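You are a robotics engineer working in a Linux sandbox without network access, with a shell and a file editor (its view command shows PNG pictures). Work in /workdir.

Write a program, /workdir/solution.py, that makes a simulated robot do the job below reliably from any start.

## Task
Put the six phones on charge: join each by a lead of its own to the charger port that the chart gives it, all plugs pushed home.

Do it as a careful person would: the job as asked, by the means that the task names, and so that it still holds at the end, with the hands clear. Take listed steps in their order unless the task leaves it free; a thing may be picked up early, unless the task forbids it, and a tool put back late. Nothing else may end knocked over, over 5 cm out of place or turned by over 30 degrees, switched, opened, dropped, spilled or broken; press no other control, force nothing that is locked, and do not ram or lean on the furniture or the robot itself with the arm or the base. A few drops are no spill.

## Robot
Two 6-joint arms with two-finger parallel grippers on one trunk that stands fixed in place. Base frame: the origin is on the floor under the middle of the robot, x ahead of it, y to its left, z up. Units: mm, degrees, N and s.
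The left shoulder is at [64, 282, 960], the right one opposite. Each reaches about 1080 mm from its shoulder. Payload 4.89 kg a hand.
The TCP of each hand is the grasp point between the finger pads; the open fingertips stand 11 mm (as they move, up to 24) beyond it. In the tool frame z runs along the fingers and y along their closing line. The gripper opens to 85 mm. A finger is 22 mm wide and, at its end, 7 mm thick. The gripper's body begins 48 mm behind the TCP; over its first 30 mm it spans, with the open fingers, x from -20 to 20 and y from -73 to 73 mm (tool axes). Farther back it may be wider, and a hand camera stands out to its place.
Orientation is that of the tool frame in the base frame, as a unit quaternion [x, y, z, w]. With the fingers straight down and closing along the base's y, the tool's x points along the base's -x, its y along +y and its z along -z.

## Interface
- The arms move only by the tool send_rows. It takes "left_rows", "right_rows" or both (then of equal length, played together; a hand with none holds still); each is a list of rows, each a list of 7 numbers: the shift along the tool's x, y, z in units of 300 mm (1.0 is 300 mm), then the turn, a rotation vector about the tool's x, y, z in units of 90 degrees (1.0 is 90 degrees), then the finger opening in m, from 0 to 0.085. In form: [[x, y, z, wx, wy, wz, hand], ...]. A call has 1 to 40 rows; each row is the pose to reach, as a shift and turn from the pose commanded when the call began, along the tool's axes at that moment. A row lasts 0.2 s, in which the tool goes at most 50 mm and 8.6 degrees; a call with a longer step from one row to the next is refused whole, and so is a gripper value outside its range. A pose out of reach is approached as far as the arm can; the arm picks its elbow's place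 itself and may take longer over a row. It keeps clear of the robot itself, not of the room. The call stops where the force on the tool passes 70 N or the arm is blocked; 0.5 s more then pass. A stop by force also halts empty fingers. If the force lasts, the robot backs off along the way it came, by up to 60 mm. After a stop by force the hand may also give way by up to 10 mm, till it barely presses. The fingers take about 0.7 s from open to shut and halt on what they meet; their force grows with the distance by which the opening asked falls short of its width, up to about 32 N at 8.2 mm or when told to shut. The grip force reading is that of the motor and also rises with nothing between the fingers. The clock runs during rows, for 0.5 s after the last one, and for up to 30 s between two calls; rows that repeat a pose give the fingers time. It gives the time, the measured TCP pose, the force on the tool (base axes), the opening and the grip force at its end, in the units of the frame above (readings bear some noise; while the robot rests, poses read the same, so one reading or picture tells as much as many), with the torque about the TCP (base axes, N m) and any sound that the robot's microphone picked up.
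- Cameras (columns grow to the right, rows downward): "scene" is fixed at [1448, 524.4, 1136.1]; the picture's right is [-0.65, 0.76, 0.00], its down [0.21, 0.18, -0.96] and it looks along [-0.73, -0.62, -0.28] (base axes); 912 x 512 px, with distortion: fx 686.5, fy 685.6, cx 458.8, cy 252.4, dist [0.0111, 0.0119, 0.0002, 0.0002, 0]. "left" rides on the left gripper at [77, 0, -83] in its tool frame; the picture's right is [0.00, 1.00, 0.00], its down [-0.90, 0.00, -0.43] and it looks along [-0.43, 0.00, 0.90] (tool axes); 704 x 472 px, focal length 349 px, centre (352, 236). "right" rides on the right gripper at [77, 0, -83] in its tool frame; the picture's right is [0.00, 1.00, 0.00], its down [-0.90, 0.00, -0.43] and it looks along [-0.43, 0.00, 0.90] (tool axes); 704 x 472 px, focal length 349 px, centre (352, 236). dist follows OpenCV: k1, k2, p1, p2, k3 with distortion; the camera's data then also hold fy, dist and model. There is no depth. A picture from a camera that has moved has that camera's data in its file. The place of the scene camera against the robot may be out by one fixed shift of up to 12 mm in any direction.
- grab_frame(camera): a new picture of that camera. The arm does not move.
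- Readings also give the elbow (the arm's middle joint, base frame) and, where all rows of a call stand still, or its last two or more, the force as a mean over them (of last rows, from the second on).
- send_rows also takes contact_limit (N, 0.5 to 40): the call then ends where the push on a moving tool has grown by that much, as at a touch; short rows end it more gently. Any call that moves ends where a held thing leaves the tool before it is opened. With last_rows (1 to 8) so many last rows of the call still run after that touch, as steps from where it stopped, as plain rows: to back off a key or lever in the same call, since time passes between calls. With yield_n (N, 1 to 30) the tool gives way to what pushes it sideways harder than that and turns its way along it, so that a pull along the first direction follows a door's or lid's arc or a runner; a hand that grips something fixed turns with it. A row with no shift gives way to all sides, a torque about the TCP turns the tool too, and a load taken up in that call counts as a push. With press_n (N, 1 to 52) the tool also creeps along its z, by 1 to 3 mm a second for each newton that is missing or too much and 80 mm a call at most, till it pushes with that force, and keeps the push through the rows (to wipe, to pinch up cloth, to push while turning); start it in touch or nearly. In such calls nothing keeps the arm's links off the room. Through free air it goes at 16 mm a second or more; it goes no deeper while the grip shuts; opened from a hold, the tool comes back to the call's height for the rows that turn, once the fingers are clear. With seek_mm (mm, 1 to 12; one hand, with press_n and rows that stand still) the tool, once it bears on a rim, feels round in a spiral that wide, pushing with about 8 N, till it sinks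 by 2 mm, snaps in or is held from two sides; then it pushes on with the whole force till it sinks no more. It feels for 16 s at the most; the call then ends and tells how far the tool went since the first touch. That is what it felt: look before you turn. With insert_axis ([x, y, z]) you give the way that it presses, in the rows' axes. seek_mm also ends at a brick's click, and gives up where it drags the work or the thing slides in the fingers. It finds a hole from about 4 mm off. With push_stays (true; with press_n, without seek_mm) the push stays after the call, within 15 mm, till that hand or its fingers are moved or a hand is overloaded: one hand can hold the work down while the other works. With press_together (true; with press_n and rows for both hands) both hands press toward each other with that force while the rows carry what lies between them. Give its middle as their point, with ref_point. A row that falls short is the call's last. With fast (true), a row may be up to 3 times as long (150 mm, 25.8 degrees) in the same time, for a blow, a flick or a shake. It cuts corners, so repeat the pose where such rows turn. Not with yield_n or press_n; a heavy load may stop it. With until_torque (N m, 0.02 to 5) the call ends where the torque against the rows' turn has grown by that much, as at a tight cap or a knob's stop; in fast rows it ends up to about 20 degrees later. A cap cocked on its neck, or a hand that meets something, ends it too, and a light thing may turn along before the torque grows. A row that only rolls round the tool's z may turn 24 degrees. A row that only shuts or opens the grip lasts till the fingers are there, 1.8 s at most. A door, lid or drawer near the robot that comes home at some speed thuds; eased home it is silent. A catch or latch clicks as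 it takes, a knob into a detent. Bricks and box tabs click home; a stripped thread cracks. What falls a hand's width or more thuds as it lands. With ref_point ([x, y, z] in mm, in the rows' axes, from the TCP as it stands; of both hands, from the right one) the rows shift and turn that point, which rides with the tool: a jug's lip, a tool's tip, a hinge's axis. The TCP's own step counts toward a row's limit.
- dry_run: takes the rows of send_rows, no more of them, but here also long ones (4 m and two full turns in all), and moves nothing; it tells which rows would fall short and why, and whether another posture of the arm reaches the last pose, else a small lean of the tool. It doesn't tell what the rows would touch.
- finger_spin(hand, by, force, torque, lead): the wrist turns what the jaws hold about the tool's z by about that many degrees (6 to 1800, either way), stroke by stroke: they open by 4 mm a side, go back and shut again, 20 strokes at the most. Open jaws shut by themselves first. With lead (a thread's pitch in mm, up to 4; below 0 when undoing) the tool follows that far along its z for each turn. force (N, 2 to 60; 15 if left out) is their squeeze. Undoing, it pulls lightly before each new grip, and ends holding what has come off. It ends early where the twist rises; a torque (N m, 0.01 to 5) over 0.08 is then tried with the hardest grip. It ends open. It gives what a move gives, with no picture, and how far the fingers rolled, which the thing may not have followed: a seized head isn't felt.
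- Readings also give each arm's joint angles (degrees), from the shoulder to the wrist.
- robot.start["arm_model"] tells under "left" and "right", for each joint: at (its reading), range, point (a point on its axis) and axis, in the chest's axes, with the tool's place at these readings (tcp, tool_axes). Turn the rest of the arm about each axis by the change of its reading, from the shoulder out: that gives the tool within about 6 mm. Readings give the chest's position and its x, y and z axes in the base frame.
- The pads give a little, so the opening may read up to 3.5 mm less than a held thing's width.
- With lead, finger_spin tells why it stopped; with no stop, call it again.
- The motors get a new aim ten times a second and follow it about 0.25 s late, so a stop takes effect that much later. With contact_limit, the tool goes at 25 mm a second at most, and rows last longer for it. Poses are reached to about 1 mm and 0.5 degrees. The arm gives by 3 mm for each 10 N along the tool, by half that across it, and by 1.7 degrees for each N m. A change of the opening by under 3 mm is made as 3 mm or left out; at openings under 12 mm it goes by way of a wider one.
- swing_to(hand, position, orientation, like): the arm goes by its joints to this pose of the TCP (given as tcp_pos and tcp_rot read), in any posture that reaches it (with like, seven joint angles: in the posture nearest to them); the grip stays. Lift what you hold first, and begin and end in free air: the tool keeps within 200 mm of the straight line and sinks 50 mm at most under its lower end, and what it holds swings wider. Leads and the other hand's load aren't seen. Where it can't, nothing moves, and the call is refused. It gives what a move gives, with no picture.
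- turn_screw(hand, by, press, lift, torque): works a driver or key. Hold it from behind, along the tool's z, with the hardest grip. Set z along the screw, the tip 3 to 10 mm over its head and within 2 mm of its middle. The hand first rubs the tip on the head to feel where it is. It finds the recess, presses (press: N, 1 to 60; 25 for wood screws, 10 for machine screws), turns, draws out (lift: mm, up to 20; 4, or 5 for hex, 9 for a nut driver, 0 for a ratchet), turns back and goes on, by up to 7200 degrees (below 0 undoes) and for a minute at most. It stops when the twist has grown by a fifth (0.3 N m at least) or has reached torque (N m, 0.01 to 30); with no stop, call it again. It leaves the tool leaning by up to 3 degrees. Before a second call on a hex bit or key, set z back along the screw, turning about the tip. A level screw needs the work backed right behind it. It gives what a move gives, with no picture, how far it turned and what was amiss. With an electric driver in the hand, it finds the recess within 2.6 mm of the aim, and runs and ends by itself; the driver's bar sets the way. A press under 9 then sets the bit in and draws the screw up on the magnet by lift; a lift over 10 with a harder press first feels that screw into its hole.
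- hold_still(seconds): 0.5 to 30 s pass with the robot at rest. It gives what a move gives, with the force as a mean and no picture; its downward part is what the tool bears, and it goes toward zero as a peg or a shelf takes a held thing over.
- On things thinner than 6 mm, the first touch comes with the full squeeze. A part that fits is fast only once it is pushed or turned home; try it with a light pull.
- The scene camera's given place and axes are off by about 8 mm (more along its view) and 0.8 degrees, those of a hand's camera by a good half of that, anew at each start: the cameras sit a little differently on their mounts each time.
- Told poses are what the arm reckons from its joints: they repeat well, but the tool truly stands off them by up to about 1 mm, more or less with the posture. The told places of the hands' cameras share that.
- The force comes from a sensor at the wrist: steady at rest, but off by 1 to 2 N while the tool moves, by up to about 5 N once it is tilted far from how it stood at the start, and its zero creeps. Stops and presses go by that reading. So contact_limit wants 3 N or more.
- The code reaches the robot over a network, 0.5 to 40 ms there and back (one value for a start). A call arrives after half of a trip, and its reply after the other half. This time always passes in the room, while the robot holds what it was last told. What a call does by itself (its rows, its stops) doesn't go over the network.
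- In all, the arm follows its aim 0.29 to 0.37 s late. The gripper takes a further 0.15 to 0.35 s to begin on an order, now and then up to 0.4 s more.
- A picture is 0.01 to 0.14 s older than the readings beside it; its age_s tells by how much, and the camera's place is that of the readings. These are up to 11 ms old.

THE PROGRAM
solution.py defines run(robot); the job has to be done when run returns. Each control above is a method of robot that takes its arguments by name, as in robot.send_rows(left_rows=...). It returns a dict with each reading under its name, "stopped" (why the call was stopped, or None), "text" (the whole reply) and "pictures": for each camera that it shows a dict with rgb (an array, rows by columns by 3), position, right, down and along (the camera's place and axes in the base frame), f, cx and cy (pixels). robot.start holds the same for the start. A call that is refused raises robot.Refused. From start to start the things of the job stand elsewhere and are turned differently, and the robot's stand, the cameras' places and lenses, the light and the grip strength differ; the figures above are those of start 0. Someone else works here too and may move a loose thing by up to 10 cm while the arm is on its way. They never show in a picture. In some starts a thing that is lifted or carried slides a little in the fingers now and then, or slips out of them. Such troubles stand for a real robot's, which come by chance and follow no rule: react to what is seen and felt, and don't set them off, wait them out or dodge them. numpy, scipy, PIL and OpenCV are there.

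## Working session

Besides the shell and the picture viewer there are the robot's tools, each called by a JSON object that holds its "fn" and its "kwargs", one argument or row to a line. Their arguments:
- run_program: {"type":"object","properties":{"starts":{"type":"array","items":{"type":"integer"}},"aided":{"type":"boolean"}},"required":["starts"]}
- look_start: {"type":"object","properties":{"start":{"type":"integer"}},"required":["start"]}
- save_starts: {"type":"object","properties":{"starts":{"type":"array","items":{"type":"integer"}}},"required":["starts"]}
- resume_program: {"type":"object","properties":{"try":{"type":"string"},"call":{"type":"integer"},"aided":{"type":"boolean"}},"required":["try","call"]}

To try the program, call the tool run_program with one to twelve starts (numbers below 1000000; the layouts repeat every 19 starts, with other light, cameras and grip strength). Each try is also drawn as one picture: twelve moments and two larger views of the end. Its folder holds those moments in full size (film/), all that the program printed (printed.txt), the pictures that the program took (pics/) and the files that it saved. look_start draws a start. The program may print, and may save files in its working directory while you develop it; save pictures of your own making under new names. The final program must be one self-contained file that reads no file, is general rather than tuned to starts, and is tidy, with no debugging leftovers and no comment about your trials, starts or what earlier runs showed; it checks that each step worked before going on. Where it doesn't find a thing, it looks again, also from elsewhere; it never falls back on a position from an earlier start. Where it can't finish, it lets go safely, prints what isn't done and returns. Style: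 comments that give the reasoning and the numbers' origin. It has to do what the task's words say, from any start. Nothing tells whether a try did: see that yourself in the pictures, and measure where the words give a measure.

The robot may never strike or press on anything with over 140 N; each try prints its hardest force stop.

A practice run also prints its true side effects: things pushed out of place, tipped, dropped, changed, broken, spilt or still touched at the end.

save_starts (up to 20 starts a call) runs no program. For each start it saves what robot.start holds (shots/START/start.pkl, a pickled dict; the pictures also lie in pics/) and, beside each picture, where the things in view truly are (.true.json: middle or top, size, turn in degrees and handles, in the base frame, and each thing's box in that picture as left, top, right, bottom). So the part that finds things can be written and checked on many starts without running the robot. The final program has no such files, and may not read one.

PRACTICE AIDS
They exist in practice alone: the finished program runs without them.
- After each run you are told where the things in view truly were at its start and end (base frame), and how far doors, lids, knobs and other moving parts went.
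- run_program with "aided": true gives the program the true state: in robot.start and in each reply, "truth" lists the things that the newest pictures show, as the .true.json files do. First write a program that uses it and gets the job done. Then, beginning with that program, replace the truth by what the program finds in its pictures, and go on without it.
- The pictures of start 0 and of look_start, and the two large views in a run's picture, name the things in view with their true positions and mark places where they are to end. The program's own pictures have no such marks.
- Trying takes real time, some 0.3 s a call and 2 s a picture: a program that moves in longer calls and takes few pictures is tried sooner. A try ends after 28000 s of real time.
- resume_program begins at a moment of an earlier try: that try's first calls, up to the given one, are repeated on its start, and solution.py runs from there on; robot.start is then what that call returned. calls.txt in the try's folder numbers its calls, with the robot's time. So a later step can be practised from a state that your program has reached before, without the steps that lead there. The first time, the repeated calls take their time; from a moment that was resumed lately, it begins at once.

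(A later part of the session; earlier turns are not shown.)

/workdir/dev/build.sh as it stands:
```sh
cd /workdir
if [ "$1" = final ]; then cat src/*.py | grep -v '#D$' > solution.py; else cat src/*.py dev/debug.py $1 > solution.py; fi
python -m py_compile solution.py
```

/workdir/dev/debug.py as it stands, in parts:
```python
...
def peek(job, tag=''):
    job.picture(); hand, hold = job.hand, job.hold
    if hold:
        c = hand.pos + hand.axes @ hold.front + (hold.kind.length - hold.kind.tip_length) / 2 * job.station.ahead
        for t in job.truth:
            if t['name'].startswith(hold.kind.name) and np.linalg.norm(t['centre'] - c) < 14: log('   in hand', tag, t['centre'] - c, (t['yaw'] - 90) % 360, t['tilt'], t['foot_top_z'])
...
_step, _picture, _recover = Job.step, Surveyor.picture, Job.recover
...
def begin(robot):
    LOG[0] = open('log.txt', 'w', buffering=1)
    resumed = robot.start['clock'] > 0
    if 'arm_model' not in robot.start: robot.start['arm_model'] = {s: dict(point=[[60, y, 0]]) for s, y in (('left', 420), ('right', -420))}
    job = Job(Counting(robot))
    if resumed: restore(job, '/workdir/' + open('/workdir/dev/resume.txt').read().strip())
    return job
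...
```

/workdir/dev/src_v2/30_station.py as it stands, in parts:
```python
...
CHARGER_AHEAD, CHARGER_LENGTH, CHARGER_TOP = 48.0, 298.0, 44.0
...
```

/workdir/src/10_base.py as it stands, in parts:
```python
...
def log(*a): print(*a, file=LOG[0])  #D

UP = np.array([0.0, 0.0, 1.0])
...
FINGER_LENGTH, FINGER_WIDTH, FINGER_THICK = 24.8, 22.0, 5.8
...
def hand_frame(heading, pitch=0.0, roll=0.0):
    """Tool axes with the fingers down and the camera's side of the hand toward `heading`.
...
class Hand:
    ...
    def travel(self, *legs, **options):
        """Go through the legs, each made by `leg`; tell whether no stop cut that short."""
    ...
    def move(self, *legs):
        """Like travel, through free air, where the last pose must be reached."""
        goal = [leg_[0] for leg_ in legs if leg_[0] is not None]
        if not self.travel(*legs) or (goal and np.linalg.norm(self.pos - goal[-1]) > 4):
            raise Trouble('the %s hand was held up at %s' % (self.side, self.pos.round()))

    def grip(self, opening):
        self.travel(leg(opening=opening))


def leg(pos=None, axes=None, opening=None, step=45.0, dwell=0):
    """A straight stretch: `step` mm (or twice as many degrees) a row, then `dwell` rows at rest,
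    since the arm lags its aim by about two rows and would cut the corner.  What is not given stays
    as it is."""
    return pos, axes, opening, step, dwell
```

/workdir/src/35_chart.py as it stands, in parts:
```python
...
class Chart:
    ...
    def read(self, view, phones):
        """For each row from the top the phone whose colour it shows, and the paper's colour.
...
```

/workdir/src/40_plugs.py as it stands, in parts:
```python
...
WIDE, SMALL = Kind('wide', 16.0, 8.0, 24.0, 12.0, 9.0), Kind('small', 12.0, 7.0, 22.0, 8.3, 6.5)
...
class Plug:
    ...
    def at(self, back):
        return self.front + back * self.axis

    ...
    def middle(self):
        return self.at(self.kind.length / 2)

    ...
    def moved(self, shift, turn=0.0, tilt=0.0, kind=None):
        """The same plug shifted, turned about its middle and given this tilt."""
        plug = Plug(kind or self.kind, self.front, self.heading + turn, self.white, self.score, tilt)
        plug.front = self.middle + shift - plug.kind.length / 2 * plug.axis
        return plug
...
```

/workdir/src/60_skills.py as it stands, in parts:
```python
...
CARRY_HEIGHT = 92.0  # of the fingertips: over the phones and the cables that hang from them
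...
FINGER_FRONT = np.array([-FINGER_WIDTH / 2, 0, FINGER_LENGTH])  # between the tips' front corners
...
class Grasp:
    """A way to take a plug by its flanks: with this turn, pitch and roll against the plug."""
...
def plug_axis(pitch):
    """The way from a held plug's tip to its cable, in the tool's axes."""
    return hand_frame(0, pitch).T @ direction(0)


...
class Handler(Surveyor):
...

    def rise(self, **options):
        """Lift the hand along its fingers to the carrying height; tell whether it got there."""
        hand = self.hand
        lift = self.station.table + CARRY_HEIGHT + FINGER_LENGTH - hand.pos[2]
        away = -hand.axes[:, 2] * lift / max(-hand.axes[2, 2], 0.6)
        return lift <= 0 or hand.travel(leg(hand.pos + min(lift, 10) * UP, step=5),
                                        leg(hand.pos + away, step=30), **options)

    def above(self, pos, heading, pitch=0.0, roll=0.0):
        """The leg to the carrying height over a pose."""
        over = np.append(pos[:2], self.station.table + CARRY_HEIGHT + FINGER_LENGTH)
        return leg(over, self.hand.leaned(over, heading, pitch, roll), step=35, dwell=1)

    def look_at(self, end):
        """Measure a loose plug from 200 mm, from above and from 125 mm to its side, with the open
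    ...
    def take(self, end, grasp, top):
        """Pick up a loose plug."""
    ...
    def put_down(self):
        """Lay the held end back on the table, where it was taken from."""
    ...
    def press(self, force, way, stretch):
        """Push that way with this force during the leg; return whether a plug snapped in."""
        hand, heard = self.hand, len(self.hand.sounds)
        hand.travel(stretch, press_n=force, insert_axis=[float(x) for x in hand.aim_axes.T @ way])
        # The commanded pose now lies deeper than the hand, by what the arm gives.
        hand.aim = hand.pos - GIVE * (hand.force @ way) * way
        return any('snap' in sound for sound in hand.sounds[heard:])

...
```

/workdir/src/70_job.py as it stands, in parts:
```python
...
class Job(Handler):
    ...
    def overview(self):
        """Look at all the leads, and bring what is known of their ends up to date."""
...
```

View /workdir/tmp/m.png

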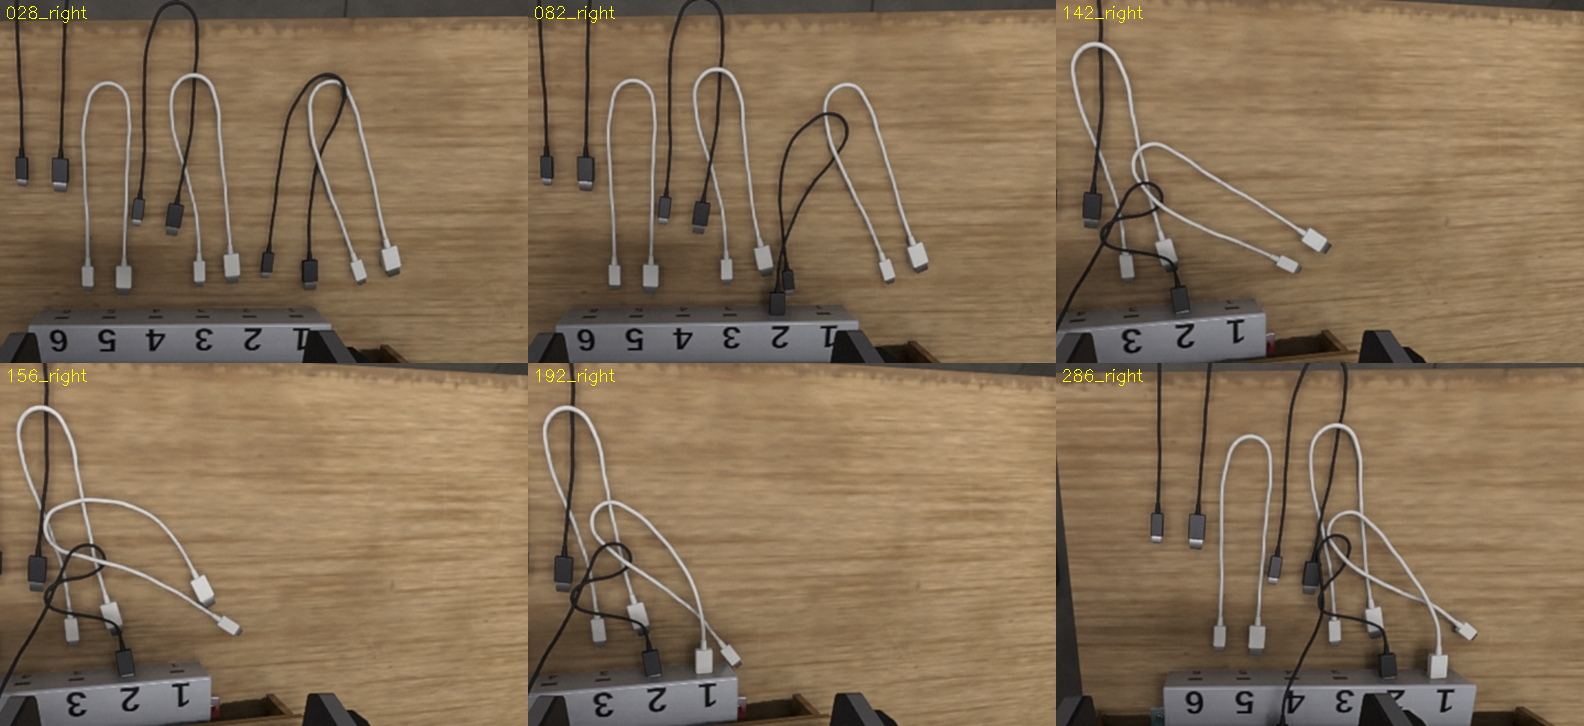

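```bash
cd /workdir
cat > dev/x3.py <<'E'

def level2(self, across, pitch, slack, force):
    hand, station, hold, kind = self.hand, self.station, self.hold, self.hold.kind
    axes = hand_frame(station.heading, pitch)
    front = hold.front + kind.length / 2 * (plug_axis(hold.pitch) - plug_axis(pitch))
    flat = station.at(across, -kind.length - 3, CHARGER_TOP + kind.height / 2)
    pos = flat - axes @ front
    hand.move(self.above(pos, station.heading, pitch), leg(pos + 16 * UP, axes, step=20, dwell=1))
    self.peek('before')
    self.press(force, -UP, leg(dwell=8))
    g = hand.gap
    self.press(force, -UP, leg(opening=g + slack, dwell=9))
    corner = lambda: (hand.pos + hand.axes @ FINGER_FRONT)[2] - station.table - CHARGER_TOP
    log('loose: gap', g, hand.gap, 'corner %.1f' % corner(), hand.force)
    hand.grip(0)
    deeper = flat[2] - (hand.pos + hand.axes @ front)[2]
    log('level', hold.pitch, pitch, 'deeper %.1f corner %.1f' % (deeper, corner()), hand.gap)
    hold.front, hold.pitch, hold.rough = front + hand.axes.T @ (deeper * UP), pitch, False
    hand.move(leg(pos + 8 * UP, step=5), self.above(pos, station.heading, pitch))
    self.peek('after')
def run(robot):
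    job = begin(robot); job.overview()
    ends = sorted(job.ends, key=lambda e: e.plug.middle[0])
    small, wide = ends[2], ends[3]
    for end, g, slack, force in [(wide, (0, 30, 0), -1, 8), (small, (0, 30, 0), -1, 8), (wide, (0, -20, 0), -1, 8), (small, (0, -20, 0), -1, 8),
                                 (small, (-15, 30, 8), 0.5, 8), (wide, (-20, 30, 8), 0.5, 8), (small, (0, -30, 10), -2, 10), (wide, (0, 0, 12), -2, 10)]:
        try:
            log('#####', end.kind.name, g, slack, force)
            job.overview(); close = job.look_at(end)
            end.plug = end.plug.moved((740 + end.kind.height / 2 - end.plug.middle[2]) * UP)
            job.take(end, Grasp(end.plug, *g, job.station.table, []), close)
            level2(job, -70, 0, slack, force)
            job.put_down()
        except Trouble as t:
            log('TROUBLE', t); _recover(job)
E
sh dev/build.sh dev/x3.py; echo runs/024_start0/state_021.pkl > dev/resume.txt
```

```text
(no output)
```

{"fn": "resume_program", "kwargs": {
  "try": "024_start0",
  "call": 21,
  "aided": true
}}

```text
start 0: the program ran to its end; ended at 303 s after 152 calls; force stops 0; side effects: none; picture: runs/025_start0/film.png
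truly, at the start (base frame, mm): white charging lead middle [959.0, 71.0, 743.0]; wide white plug middle [1016.0, -26.0, 744.0], turned -160.0 degrees; small white plug middle [985.0, -38.0, 743.0], turned -156.0 degrees; black charging lead middle [918.0, 75.0, 743.0]; wide black plug middle [933.0, -40.0, 744.0], turned -174.0 degrees; small black plug middle [888.0, -30.0, 743.0], turned 176.0 degrees; white charging lead middle [819.0, 74.0, 743.0]; wide white plug middle [851.0, -33.0, 744.0], turned -174.0 degrees; small white plug middle [817.0, -38.0, 743.0], turned -178.0 degrees; black charging lead middle [786.0, 133.0, 743.0]; wide black plug middle [790.0, 19.0, 745.0], turned 170.0 degrees; small black plug middle [754.0, 27.0, 743.0], turned 171.0 degrees; white charging lead middle [724.0, 67.0, 742.0]; wide white plug middle [737.0, -45.0, 744.0], turned 177.0 degrees; small white plug middle [699.0, -43.0, 743.0], turned 177.0 degrees; black charging lead middle [669.0, 177.0, 741.0]
truly, at the end (base frame, mm): white charging lead middle [959.0, 71.0, 743.0]; wide white plug middle [1016.0, -26.0, 744.0], turned -160.0 degrees; small white plug middle [985.0, -38.0, 743.0], turned -156.0 degrees; black charging lead middle [918.0, 75.0, 743.0]; wide black plug middle [933.0, -40.0, 744.0], turned -174.0 degrees; small black plug middle [888.0, -30.0, 743.0], turned 176.0 degrees; white charging lead middle [819.0, 74.0, 743.0]; wide white plug middle [851.0, -33.0, 744.0], turned -174.0 degrees; small white plug middle [817.0, -38.0, 743.0], turned -178.0 degrees; black charging lead middle [786.0, 133.0, 743.0]; wide black plug middle [790.0, 19.0, 745.0], turned 171.0 degrees; small black plug middle [754.0, 27.0, 743.0], turned 172.0 degrees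; white charging lead middle [697.0, 24.0, 754.0]; wide white plug middle [758.0, -61.0, 744.0], turned -171.0 degrees; small white plug middle [724.0, -89.0, 788.0], turned -152.0 degrees; black charging lead middle [669.0, 177.0, 741.0]
```

```bash
cd /workdir; grep -E '^(#####|TROUBLE|loose|level|hold|   in hand|close)' runs/025_start0/log.txt | cut -c1-150
```

```text
##### wide (0, 30, 0) -1 8
close ww(737,-40,87 q0.70 z746.3 t0.0)
hold [-16.7  -0.   19. ] 16.0
TROUBLE the wide plug is caught under something, or has slipped
##### small (0, 30, 0) -1 8
close sw(699,-40,87 q0.72)
hold [-16.5  -0.   20.3] 12.0
   in hand before [-0.2 -0.3 -4.3] 90.0 119 [794.0, 813.0]
loose: gap 12.0 12.0 corner -0.0 [-2.1 -0.7  8.6]
level 30 0 deeper 4.6 corner -0.0 12.0
   in hand after [ 0.2  1.3 -0.2] 90.0 90 [829.0, 835.0]
##### wide (0, -20, 0) -1 8
close ww(746,-52,98 q0.65 z746.2 t0.0)
hold [-12.2   0.   30.3] 16.0
   in hand before [ 0.5 -1.   2.6] 90.0 71 [794.0, 812.0]
loose: gap 16.0 16.0 corner 0.3 [-2.  -1.1  9.2]
level -20 0 deeper 5.0 corner 0.3 16.0
   in hand after [ 0.3 -0.7 -0. ] 90.0 90 [828.0, 836.0]
##### small (0, -20, 0) -1 8
close sw(689,-59,81 q0.65)
hold [-11.5   0.   31.5] 12.0
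   in hand before [ 0.1 -1.9  2.5] 91.0 70 [793.0, 810.0]
loose: gap 12.0 12.0 corner 0.2 [ 2.4 -0.6  8.1]
level -20 0 deeper 6.3 corner 0.2 12.0
   in hand after [0.  9.4 1.1] 89.0 100 [827.0, 839.0]
##### small (-15, 30, 8) 0.5 8
close sw(691,-50,83 q0.73)
TROUBLE something lies beside the small plug
##### wide (-20, 30, 8) 0.5 8
close ww(747,-56,95 q0.61 z746.3 t0.0)
TROUBLE something lies beside the wide plug
##### small (0, -30, 10) -2 10
close sw(691,-51,83 q0.73)
hold [-8.4 -0.  35.5] 12.3
   in hand before [-0.4 -1.7  3.9] 94.0 60 [791.0, 813.0]
loose: gap 12.0 10.4 corner 6.6 [ 0.1 -0.9 10.8]
level -30 0 deeper 2.3 corner 6.5 0.0
TROUBLE the right hand was held up at [724. -93. 844.]
##### wide (0, 0, 12) -2 10
close ww(748,-57,94 q0.60)
TROUBLE the fingers closed to 0.0 mm on the wide plug
```

```bash
cd /workdir && python - <<'E'
p='/workdir/src/60_skills.py'
s=open(p).read()
a=s.index('    def rise('); b=s.index('    def above(')
s=s[:a]+'''    def rise(self, **options):
        """Lift the hand to the carrying height, back along its fingers as far as they lean away
        from the robot; tell whether it got there."""
        hand, across = self.hand, self.station.across
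        lift = self.station.table + CARRY_HEIGHT + FINGER_LENGTH - hand.pos[2]
        lean = max(hand.axes[:, 2] @ across, 0) / max(-hand.axes[2, 2], 0.6)
        return lift <= 0 or hand.travel(leg(hand.pos + min(lift, 10) * UP, step=5),
                                        leg(hand.pos + lift * (UP - lean * across), step=30), **options)

'''+s[b:]
open(p,'w').write(s)
E
cat > dev/x3.py <<'E'

def level2(self, across, pitch, slack, force):
    hand, station, hold, kind = self.hand, self.station, self.hold, self.hold.kind
    axes = hand_frame(station.heading, pitch)
    pivot = kind.length / 2 + (5 if hold.pitch < 0 else 0)
    front = hold.front + pivot * (plug_axis(hold.pitch) - plug_axis(pitch))
    flat = station.at(across, -kind.length - 7, CHARGER_TOP + kind.height / 2)
    pos = flat - axes @ front
    hand.move(self.above(pos, station.heading, pitch), leg(pos + 16 * UP, axes, step=20, dwell=1))
    self.peek('before')
    corner = lambda: (hand.pos + hand.axes @ FINGER_FRONT)[2] - station.table - CHARGER_TOP
    if slack:
        self.press(5, -UP, leg(dwell=8)); log('loose: touch corner %.1f' % corner())
    self.press(force, -UP, leg(opening=hand.gap + slack if slack else 0, dwell=12))
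    log('loose: gap', hand.gap, 'corner %.1f' % corner(), hand.force)
    if slack: hand.grip(0)
    deeper = flat[2] - (hand.pos + hand.axes @ front)[2]
    log('level', hold.pitch, pitch, 'deeper %.1f corner %.1f' % (deeper, corner()), hand.gap)
    hold.front, hold.pitch, hold.rough = front + hand.axes.T @ (deeper * UP), pitch, False
    hand.move(leg(pos + 8 * UP, step=5), self.above(pos, station.heading, pitch))
    self.peek('after')
def run(robot):
    job = begin(robot); job.overview()
    ends = sorted(job.ends, key=lambda e: e.plug.middle[0])
    small, wide = [e for e in ends if e.kind is SMALL and not e.white][1], [e for e in ends if e.kind is WIDE and not e.white][0]
    for end, g, slack, force in [(small, (0, 30, 0), 0, 30), (small, (0, -20, 0), 0, 30), (small, (0, -20, 0), -3.3, 20), (small, (-15, 30, 8), -3.3, 20), (small, (10, -25, 10), 0, 30),
                                 (wide, (0, 30, 0), 0, 30), (wide, (-20, 30, 8), -3.3, 20), (wide, (0, -25, 10), -3.3, 20)]:
        try:
            log('#####', end.kind.name, g, slack, force)
            job.overview(); close = job.look_at(end)
            end.plug = end.plug.moved((740 + end.kind.height / 2 - end.plug.middle[2]) * UP)
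            job.take(end, Grasp(end.plug, *g, job.station.table, []), close)
            level2(job, -70, 0, slack, force)
            job.put_down()
        except Trouble as t:
            log('TROUBLE', t); _recover(job)
E
sh dev/build.sh dev/x3.py
```

```text
(no output)
```

{"fn": "resume_program", "kwargs": {
  "try": "024_start0",
  "call": 21,
  "aided": true
}}

```text
start 0: the program ran to its end; ended at 327 s after 162 calls; force stops 0; side effects: none; picture: runs/026_start0/film.png
truly, at the start (base frame, mm): white charging lead middle [959.0, 71.0, 743.0]; wide white plug middle [1016.0, -26.0, 744.0], turned -160.0 degrees; small white plug middle [985.0, -38.0, 743.0], turned -156.0 degrees; black charging lead middle [918.0, 75.0, 743.0]; wide black plug middle [933.0, -40.0, 744.0], turned -174.0 degrees; small black plug middle [888.0, -30.0, 743.0], turned 176.0 degrees; white charging lead middle [819.0, 74.0, 743.0]; wide white plug middle [851.0, -33.0, 744.0], turned -174.0 degrees; small white plug middle [817.0, -38.0, 743.0], turned -178.0 degrees; black charging lead middle [786.0, 133.0, 743.0]; wide black plug middle [790.0, 19.0, 745.0], turned 170.0 degrees; small black plug middle [754.0, 27.0, 743.0], turned 171.0 degrees; white charging lead middle [724.0, 67.0, 742.0]; wide white plug middle [737.0, -45.0, 744.0], turned 177.0 degrees; small white plug middle [699.0, -43.0, 743.0], turned 177.0 degrees; black charging lead middle [669.0, 177.0, 741.0]
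truly, at the end (base frame, mm): white charging lead middle [959.0, 71.0, 743.0]; wide white plug middle [1016.0, -26.0, 744.0], turned -160.0 degrees; small white plug middle [985.0, -38.0, 743.0], turned -156.0 degrees; black charging lead middle [918.0, 75.0, 743.0]; wide black plug middle [933.0, -40.0, 744.0], turned -174.0 degrees; small black plug middle [888.0, -30.0, 743.0], turned 176.0 degrees; white charging lead middle [804.0, 72.0, 743.0]; wide white plug middle [851.0, -32.0, 744.0], turned -169.0 degrees; small white plug middle [821.0, -35.0, 743.0], turned -162.0 degrees; black charging lead middle [727.0, 76.0, 744.0]; wide black plug middle [793.0, 2.0, 744.0], turned -176.0 degrees; small black plug middle [719.0, -55.0, 743.0], turned -176.0 degrees; white charging lead middle [724.0, 68.0, 742.0]; wide white plug middle [739.0, -44.0, 744.0], turned 175.0 degrees; small white plug middle [699.0, -43.0, 743.0], turned 177.0 degrees; black charging lead middle [679.0, 169.0, 742.0]
```

```bash
cd /workdir; grep -E '^(#####|TROUBLE|loose|level|hold|   in hand|close)' runs/026_start0/log.txt | cut -c1-150
```

```text
##### small (0, 30, 0) 0 30
close sb(754,30,82 q0.68)
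hold [-17.6   0.   20.5] 12.0
   in hand before [-0.6 -0.5 -4.3] 90.0 120 [795.0, 815.0]
loose: gap 12.0 corner 0.1 [-5.5 -6.3 30.9]
level 30 0 deeper 4.5 corner 0.1 12.0
   in hand after [ 0.1  1.3 -0.1] 90.0 90 [830.0, 837.0]
##### small (0, -20, 0) 0 30
close sb(754,28,90 q0.59)
hold [-11.6   0.   32.2] 12.0
   in hand before [-0.4 -0.2  3.2] 89.0 70 [793.0, 809.0]
loose: gap 12.0 corner 0.2 [-5.6  2.1 29.4]
level -20 0 deeper 5.2 corner 0.2 12.0
   in hand after [ 0.1 -0.4 -0.4] 90.0 91 [829.0, 836.0]
##### small (0, -20, 0) -3.3 20
close sb(754,23,99 q0.73)
hold [-11.9   0.   32.5] 12.0
   in hand before [ 0.4 -0.2  3.4] 91.0 68 [793.0, 810.0]
loose: touch corner 9.7
loose: gap 12.0 corner 0.3 [-4.1  1.1 20.7]
level -20 0 deeper 5.4 corner 0.3 12.0
TROUBLE the right hand was held up at [724. -95. 848.]
##### small (-15, 30, 8) -3.3 20
close sb(754,20,106 q0.67)
hold [-18.6  -0.   21.3] 12.0
   in hand before [-0.4 -0.2 -3.8] 92.0 118 [794.0, 815.0]
loose: touch corner 11.4
loose: gap 8.4 corner 6.6 [-0.1 -0.3  4.4]
level 30 0 deeper -0.9 corner 6.4 0.0
TROUBLE the right hand was held up at [725. -86. 848.]
##### small (10, -25, 10) 0 30
close sb(718,-46,100 q0.32 z778.9 t-22.8)
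TROUBLE the small plug is not where it was seen
##### wide (0, 30, 0) 0 30
close wb(679,68,85 q0.61)
hold [-16.6  -0.   18.6] 16.0
TROUBLE the wide plug is caught under something, or has slipped
##### wide (-20, 30, 8) -3.3 20
close wb(677,69,84 q0.63)
hold [-18.1  -0.   20.6] 16.3
loose: touch corner 11.9
loose: gap 16.0 corner 0.2 [-7.2 -4.1 19.5]
level 30 0 deeper 5.6 corner 0.2 16.0
TROUBLE the right hand was held up at [725. -89. 847.]
##### wide (0, -25, 10) -3.3 20
close wb(676,69,82 q0.71 z744.9 t4.2)
hold [-9.6 -0.  33.7] 16.7
loose: touch corner 13.2
loose: gap 16.0 corner 0.2 [-4.4  1.6 20.5]
level -25 0 deeper 5.6 corner 0.2 16.0
TROUBLE the right hand was held up at [725. -98. 847.]
```

```bash
cd /workdir && grep -B4 -A3 -E '^TROUBLE the (wide plug is caught|right hand was)' runs/026_start0/log.txt | cut -c1-230 | sed -n '1,9p;19,36p'; grep -B4 '^TROUBLE the wide plug is caught' runs/025_start0/log.txt | cut -c1-230
```

```text
loose: gap 12.0 corner 0.3 [-4.1  1.1 20.7]
    r 1 aim [725.6 -92.5 800.4] at [725.7 -92.5 809.1] F [-4.4  0.9 21. ] gap 12.0 t 151.1  
level -20 0 deeper 5.4 corner 0.3 12.0
    r 5 aim [724.8 -93.8 856.8] at [724.2 -94.9 847.5] F [ 0.  -0.5 -0.7] gap 12.0 t 152.8  
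TROUBLE the right hand was held up at [724. -95. 848.]
put down sb(754,23,99 q0.73)
    r 3 aim [724.2 -94.9 856.8] at [724.  -95.2 856.9] F [ 0.2 -0.3 -0.3] gap 12.0 t 154.2  
    r 5 aim [753.2  24.5 856.8] at [753.5  24.7 856.3] F [-0.4 -0.4 -0.3] gap 12.0 t 155.9  
--
    r 5 aim [678.5  61.  768.6] at [678.9  61.3 769.1] F [-0.2 -0.2 -0.5] gap 23.9 t 226.2  
    r 1 aim [678.6  61.1 768.7] at [678.9  61.2 768.4] F [-0.1  0.3 -1. ] gap 16.0 t 227.5  
hold [-16.6  -0.   18.6] 16.0
    r 5 aim [674.6  61.2 856.8] at [676.4  60.6 816.9] F [ 0.  -0.4 -1.7] gap 0.0 t 230.0 stopped in row 4 (right hand): the held thing left the tool; the comma 
TROUBLE the wide plug is caught under something, or has slipped
    r 1 aim [676.4  60.6 816.9] at [676.4  60.5 817. ] F [-0.3 -0.8 -1.2] gap 10.1 t 231.3  
    r 4 aim [674.4  60.5 856.8] at [674.6  60.6 856.5] F [-0.1 -0.4 -2.1] gap 10.1 t 232.8  
##### wide (-20, 30, 8) -3.3 20
--
loose: gap 16.0 corner 0.2 [-7.2 -4.1 19.5]
    r 1 aim [724.8 -89.5 800.8] at [724.8 -89.4 809. ] F [-3.8 -3.7 19.1] gap 16.0 t 268.6  
level 30 0 deeper 5.6 corner 0.2 16.0
    r 5 aim [724.9 -89.  856.8] at [724.8 -88.8 847.4] F [-0.1  0.3 -0.6] gap 16.0 t 270.3  
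TROUBLE the right hand was held up at [725. -89. 847.]
put down wb(677,69,84 q0.63)
    r 3 aim [724.8 -88.8 856.8] at [724.7 -88.2 856.7] F [-0.6  0.2 -0.4] gap 16.0 t 271.6  
    r 6 aim [677.3  76.4 856.8] at [676.8  76.8 856.7] F [-0.1  0.  -0.4] gap 16.0 t 273.5  
--
    r 5 aim [736.9 -47.2 768.6] at [737.4 -47.2 768.8] F [-0.1 -0.3 -1.2] gap 23.9 t 53.1  
    r 1 aim [737.1 -47.2 768.6] at [737.4 -47.2 768.8] F [ 0.1 -0.1 -1.5] gap 16.0 t 54.6  
hold [-16.7  -0.   19. ] 16.0
    r 7 aim [734.7 -97.9 856.8] at [735.4 -63.8 806.4] F [-0.5  2.5 -0.9] gap 16.0 t 57.6 stopped in row 5 (right hand): the force on the tool changed by as muc 
TROUBLE the wide plug is caught under something, or has slipped
```

```bash
cd /workdir && grep -B5 'TROUBLE the way' runs/024_start0/log.txt | cut -c1-200; awk '/^-- state 95/,/^hold/' runs/024_start0/log.txt | tail -7 | cut -c1-200;  awk '/^-- state 180/,/^-- state 244/' runs/024_start0/log.txt | sed -n '18,34p' | cut -c1-170
```

```text
   truth small black plug [-0.1  0.6 -0.5] 111.0 tilt 0
take sb(898,-44,110 q0.74) 0 5 0
    r 7 aim [883.2 -49.8 809.4] at [883.8 -49.7 809.6] F [ 0.2 -0.5  0.1] gap 0.0 t 166.9  
    r 14 aim [897.2 -41.3 774.6] at [883.4 -46.7 781.7] F [1.2 1.1 0.5] gap 0.0 t 169.3 stopped in row 9 (right hand): the force on the tool changed by as muc 
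  entry -16 [-13.8  -5.4   7.1]
TROUBLE the way to the small plug is barred
    r 7 aim [883.  -49.7 809.4] at [883.1 -49.1 809.8] F [ 0.4 -0.1 -0.1] gap 0.0 t 182.8  
    r 14 aim [896.8 -41.1 774.6] at [896.  -41.3 774.2] F [ 0.  -0.4 -0.3] gap 0.0 t 186.3  
  entry -16 [-0.8 -0.2 -0.4]
    r 1 aim [896.6 -41.1 774.5] at [896.  -41.3 774.3] F [-0.4 -0.3 -0.4] gap 19.9 t 187.8  
    r 5 aim [896.8 -41.1 766.1] at [896.9 -40.8 766. ] F [ 0.  -0.1  1.1] gap 19.9 t 189.5  
    r 1 aim [896.8 -41.  766. ] at [896.9 -40.8 766.2] F [-0.3 -0.1  0. ] gap 12.0 t 191.2  
hold [-15.5  -0.   21.4] 12.0
    r 1 aim [938.9 -35.5 768.8] at [938.8 -35.5 768.9] F [-0.3  0.7  1. ] gap 12.0 t 369.0  
hold [-12.9  -0.   29.8] 12.0
    r 6 aim [915.6 -25.3 856.8] at [915.7 -24.6 856.3] F [0.3 0.5 0.4] gap 12.0 t 373.6  
    r 10 aim [904.9 -89.7 836.5] at [904.4 -90.  836.3] F [ 0.1  0.6 -0.4] gap 12.0 t 376.3  
  picture 194
   in hand before level [-0.4 -0.9  2.5] 91.0 76 [801.0, 816.0]
    r 15 aim [904.7 -89.8 836.4] at [904.8 -88.8 814.6] F [-0.2  1.1  9.3] gap 12.0 t 380.0  
level 110 -15 0 -0.2
    r 5 aim [904.9 -89.7 856.8] at [904.8 -90.8 854.1] F [-0.1 -0.2 -0.5] gap 12.0 t 381.7  
insert phone 5 in the rack [ 912.1 -113.3  836.2] -0.21426712599229975 [0. 3. 0.]
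    r 3 aim [911.9 -99.8 856.2] at [912.4 -99.9 855.7] F [-0.3  0.  -0.6] gap 12.0 t 383.2  
    r 7 aim [ 911.9 -102.8  836.2] at [ 911.8 -102.3  837.3] F [-0.3  0.1 -0.2] gap 12.0 t 385.3  
  picture 199
   in hand  [ 0.1 -1.2  0.8] 90.0 83 [806.0, 816.0]
    r 10 aim [ 911.8 -102.3  837.3] at [ 911.4 -110.6  839.7] F [ 1.6 20.4  2.5] gap 12.0 t 388.0  
  try 0 0 depth 3.3 False
    r 6 aim [ 913.5 -102.8  836.2] at [ 914.6 -103.6  833.7] F [1.  0.3 1.2] gap 12.0 t 389.9  
```

```bash
cd /workdir && wc -l src/*.py dev/*.py
```

```text
   148 src/10_base.py
   112 src/20_camera.py
   132 src/30_station.py
    97 src/35_chart.py
   261 src/40_plugs.py
   146 src/50_survey.py
   443 src/60_skills.py
   239 src/70_job.py
    39 dev/ba.py
    66 dev/base.py
    21 dev/collect.py
    59 dev/debug.py
    23 dev/e1.py
     6 dev/e2.py
    17 dev/e3.py
    23 dev/e4.py
    40 dev/e5.py
    35 dev/e6.py
    34 dev/e7.py
    34 dev/e8.py
    26 dev/e9.py
    32 dev/fetch.py
     6 dev/lib.py
    18 dev/mont.py
    16 dev/p.py
    26 dev/reach.py
    30 dev/s.py
    26 dev/stations.py
    21 dev/t_arm.py
    17 dev/t_cal.py
    11 dev/t_chart.py
    13 dev/t_feat.py
    12 dev/t_hole.py
     9 dev/t_link.py
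    17 dev/t_loc.py
    13 dev/t_plan.py
    17 dev/t_plug.py
    19 dev/t_top.py
    23 dev/t_top2.py
    17 dev/t_top3.py
     7 dev/t_x.py
    14 dev/tri.py
    14 dev/tri2.py
    34 dev/x1.py
    25 dev/x2.py
    36 dev/x3.py
  2474 total
```

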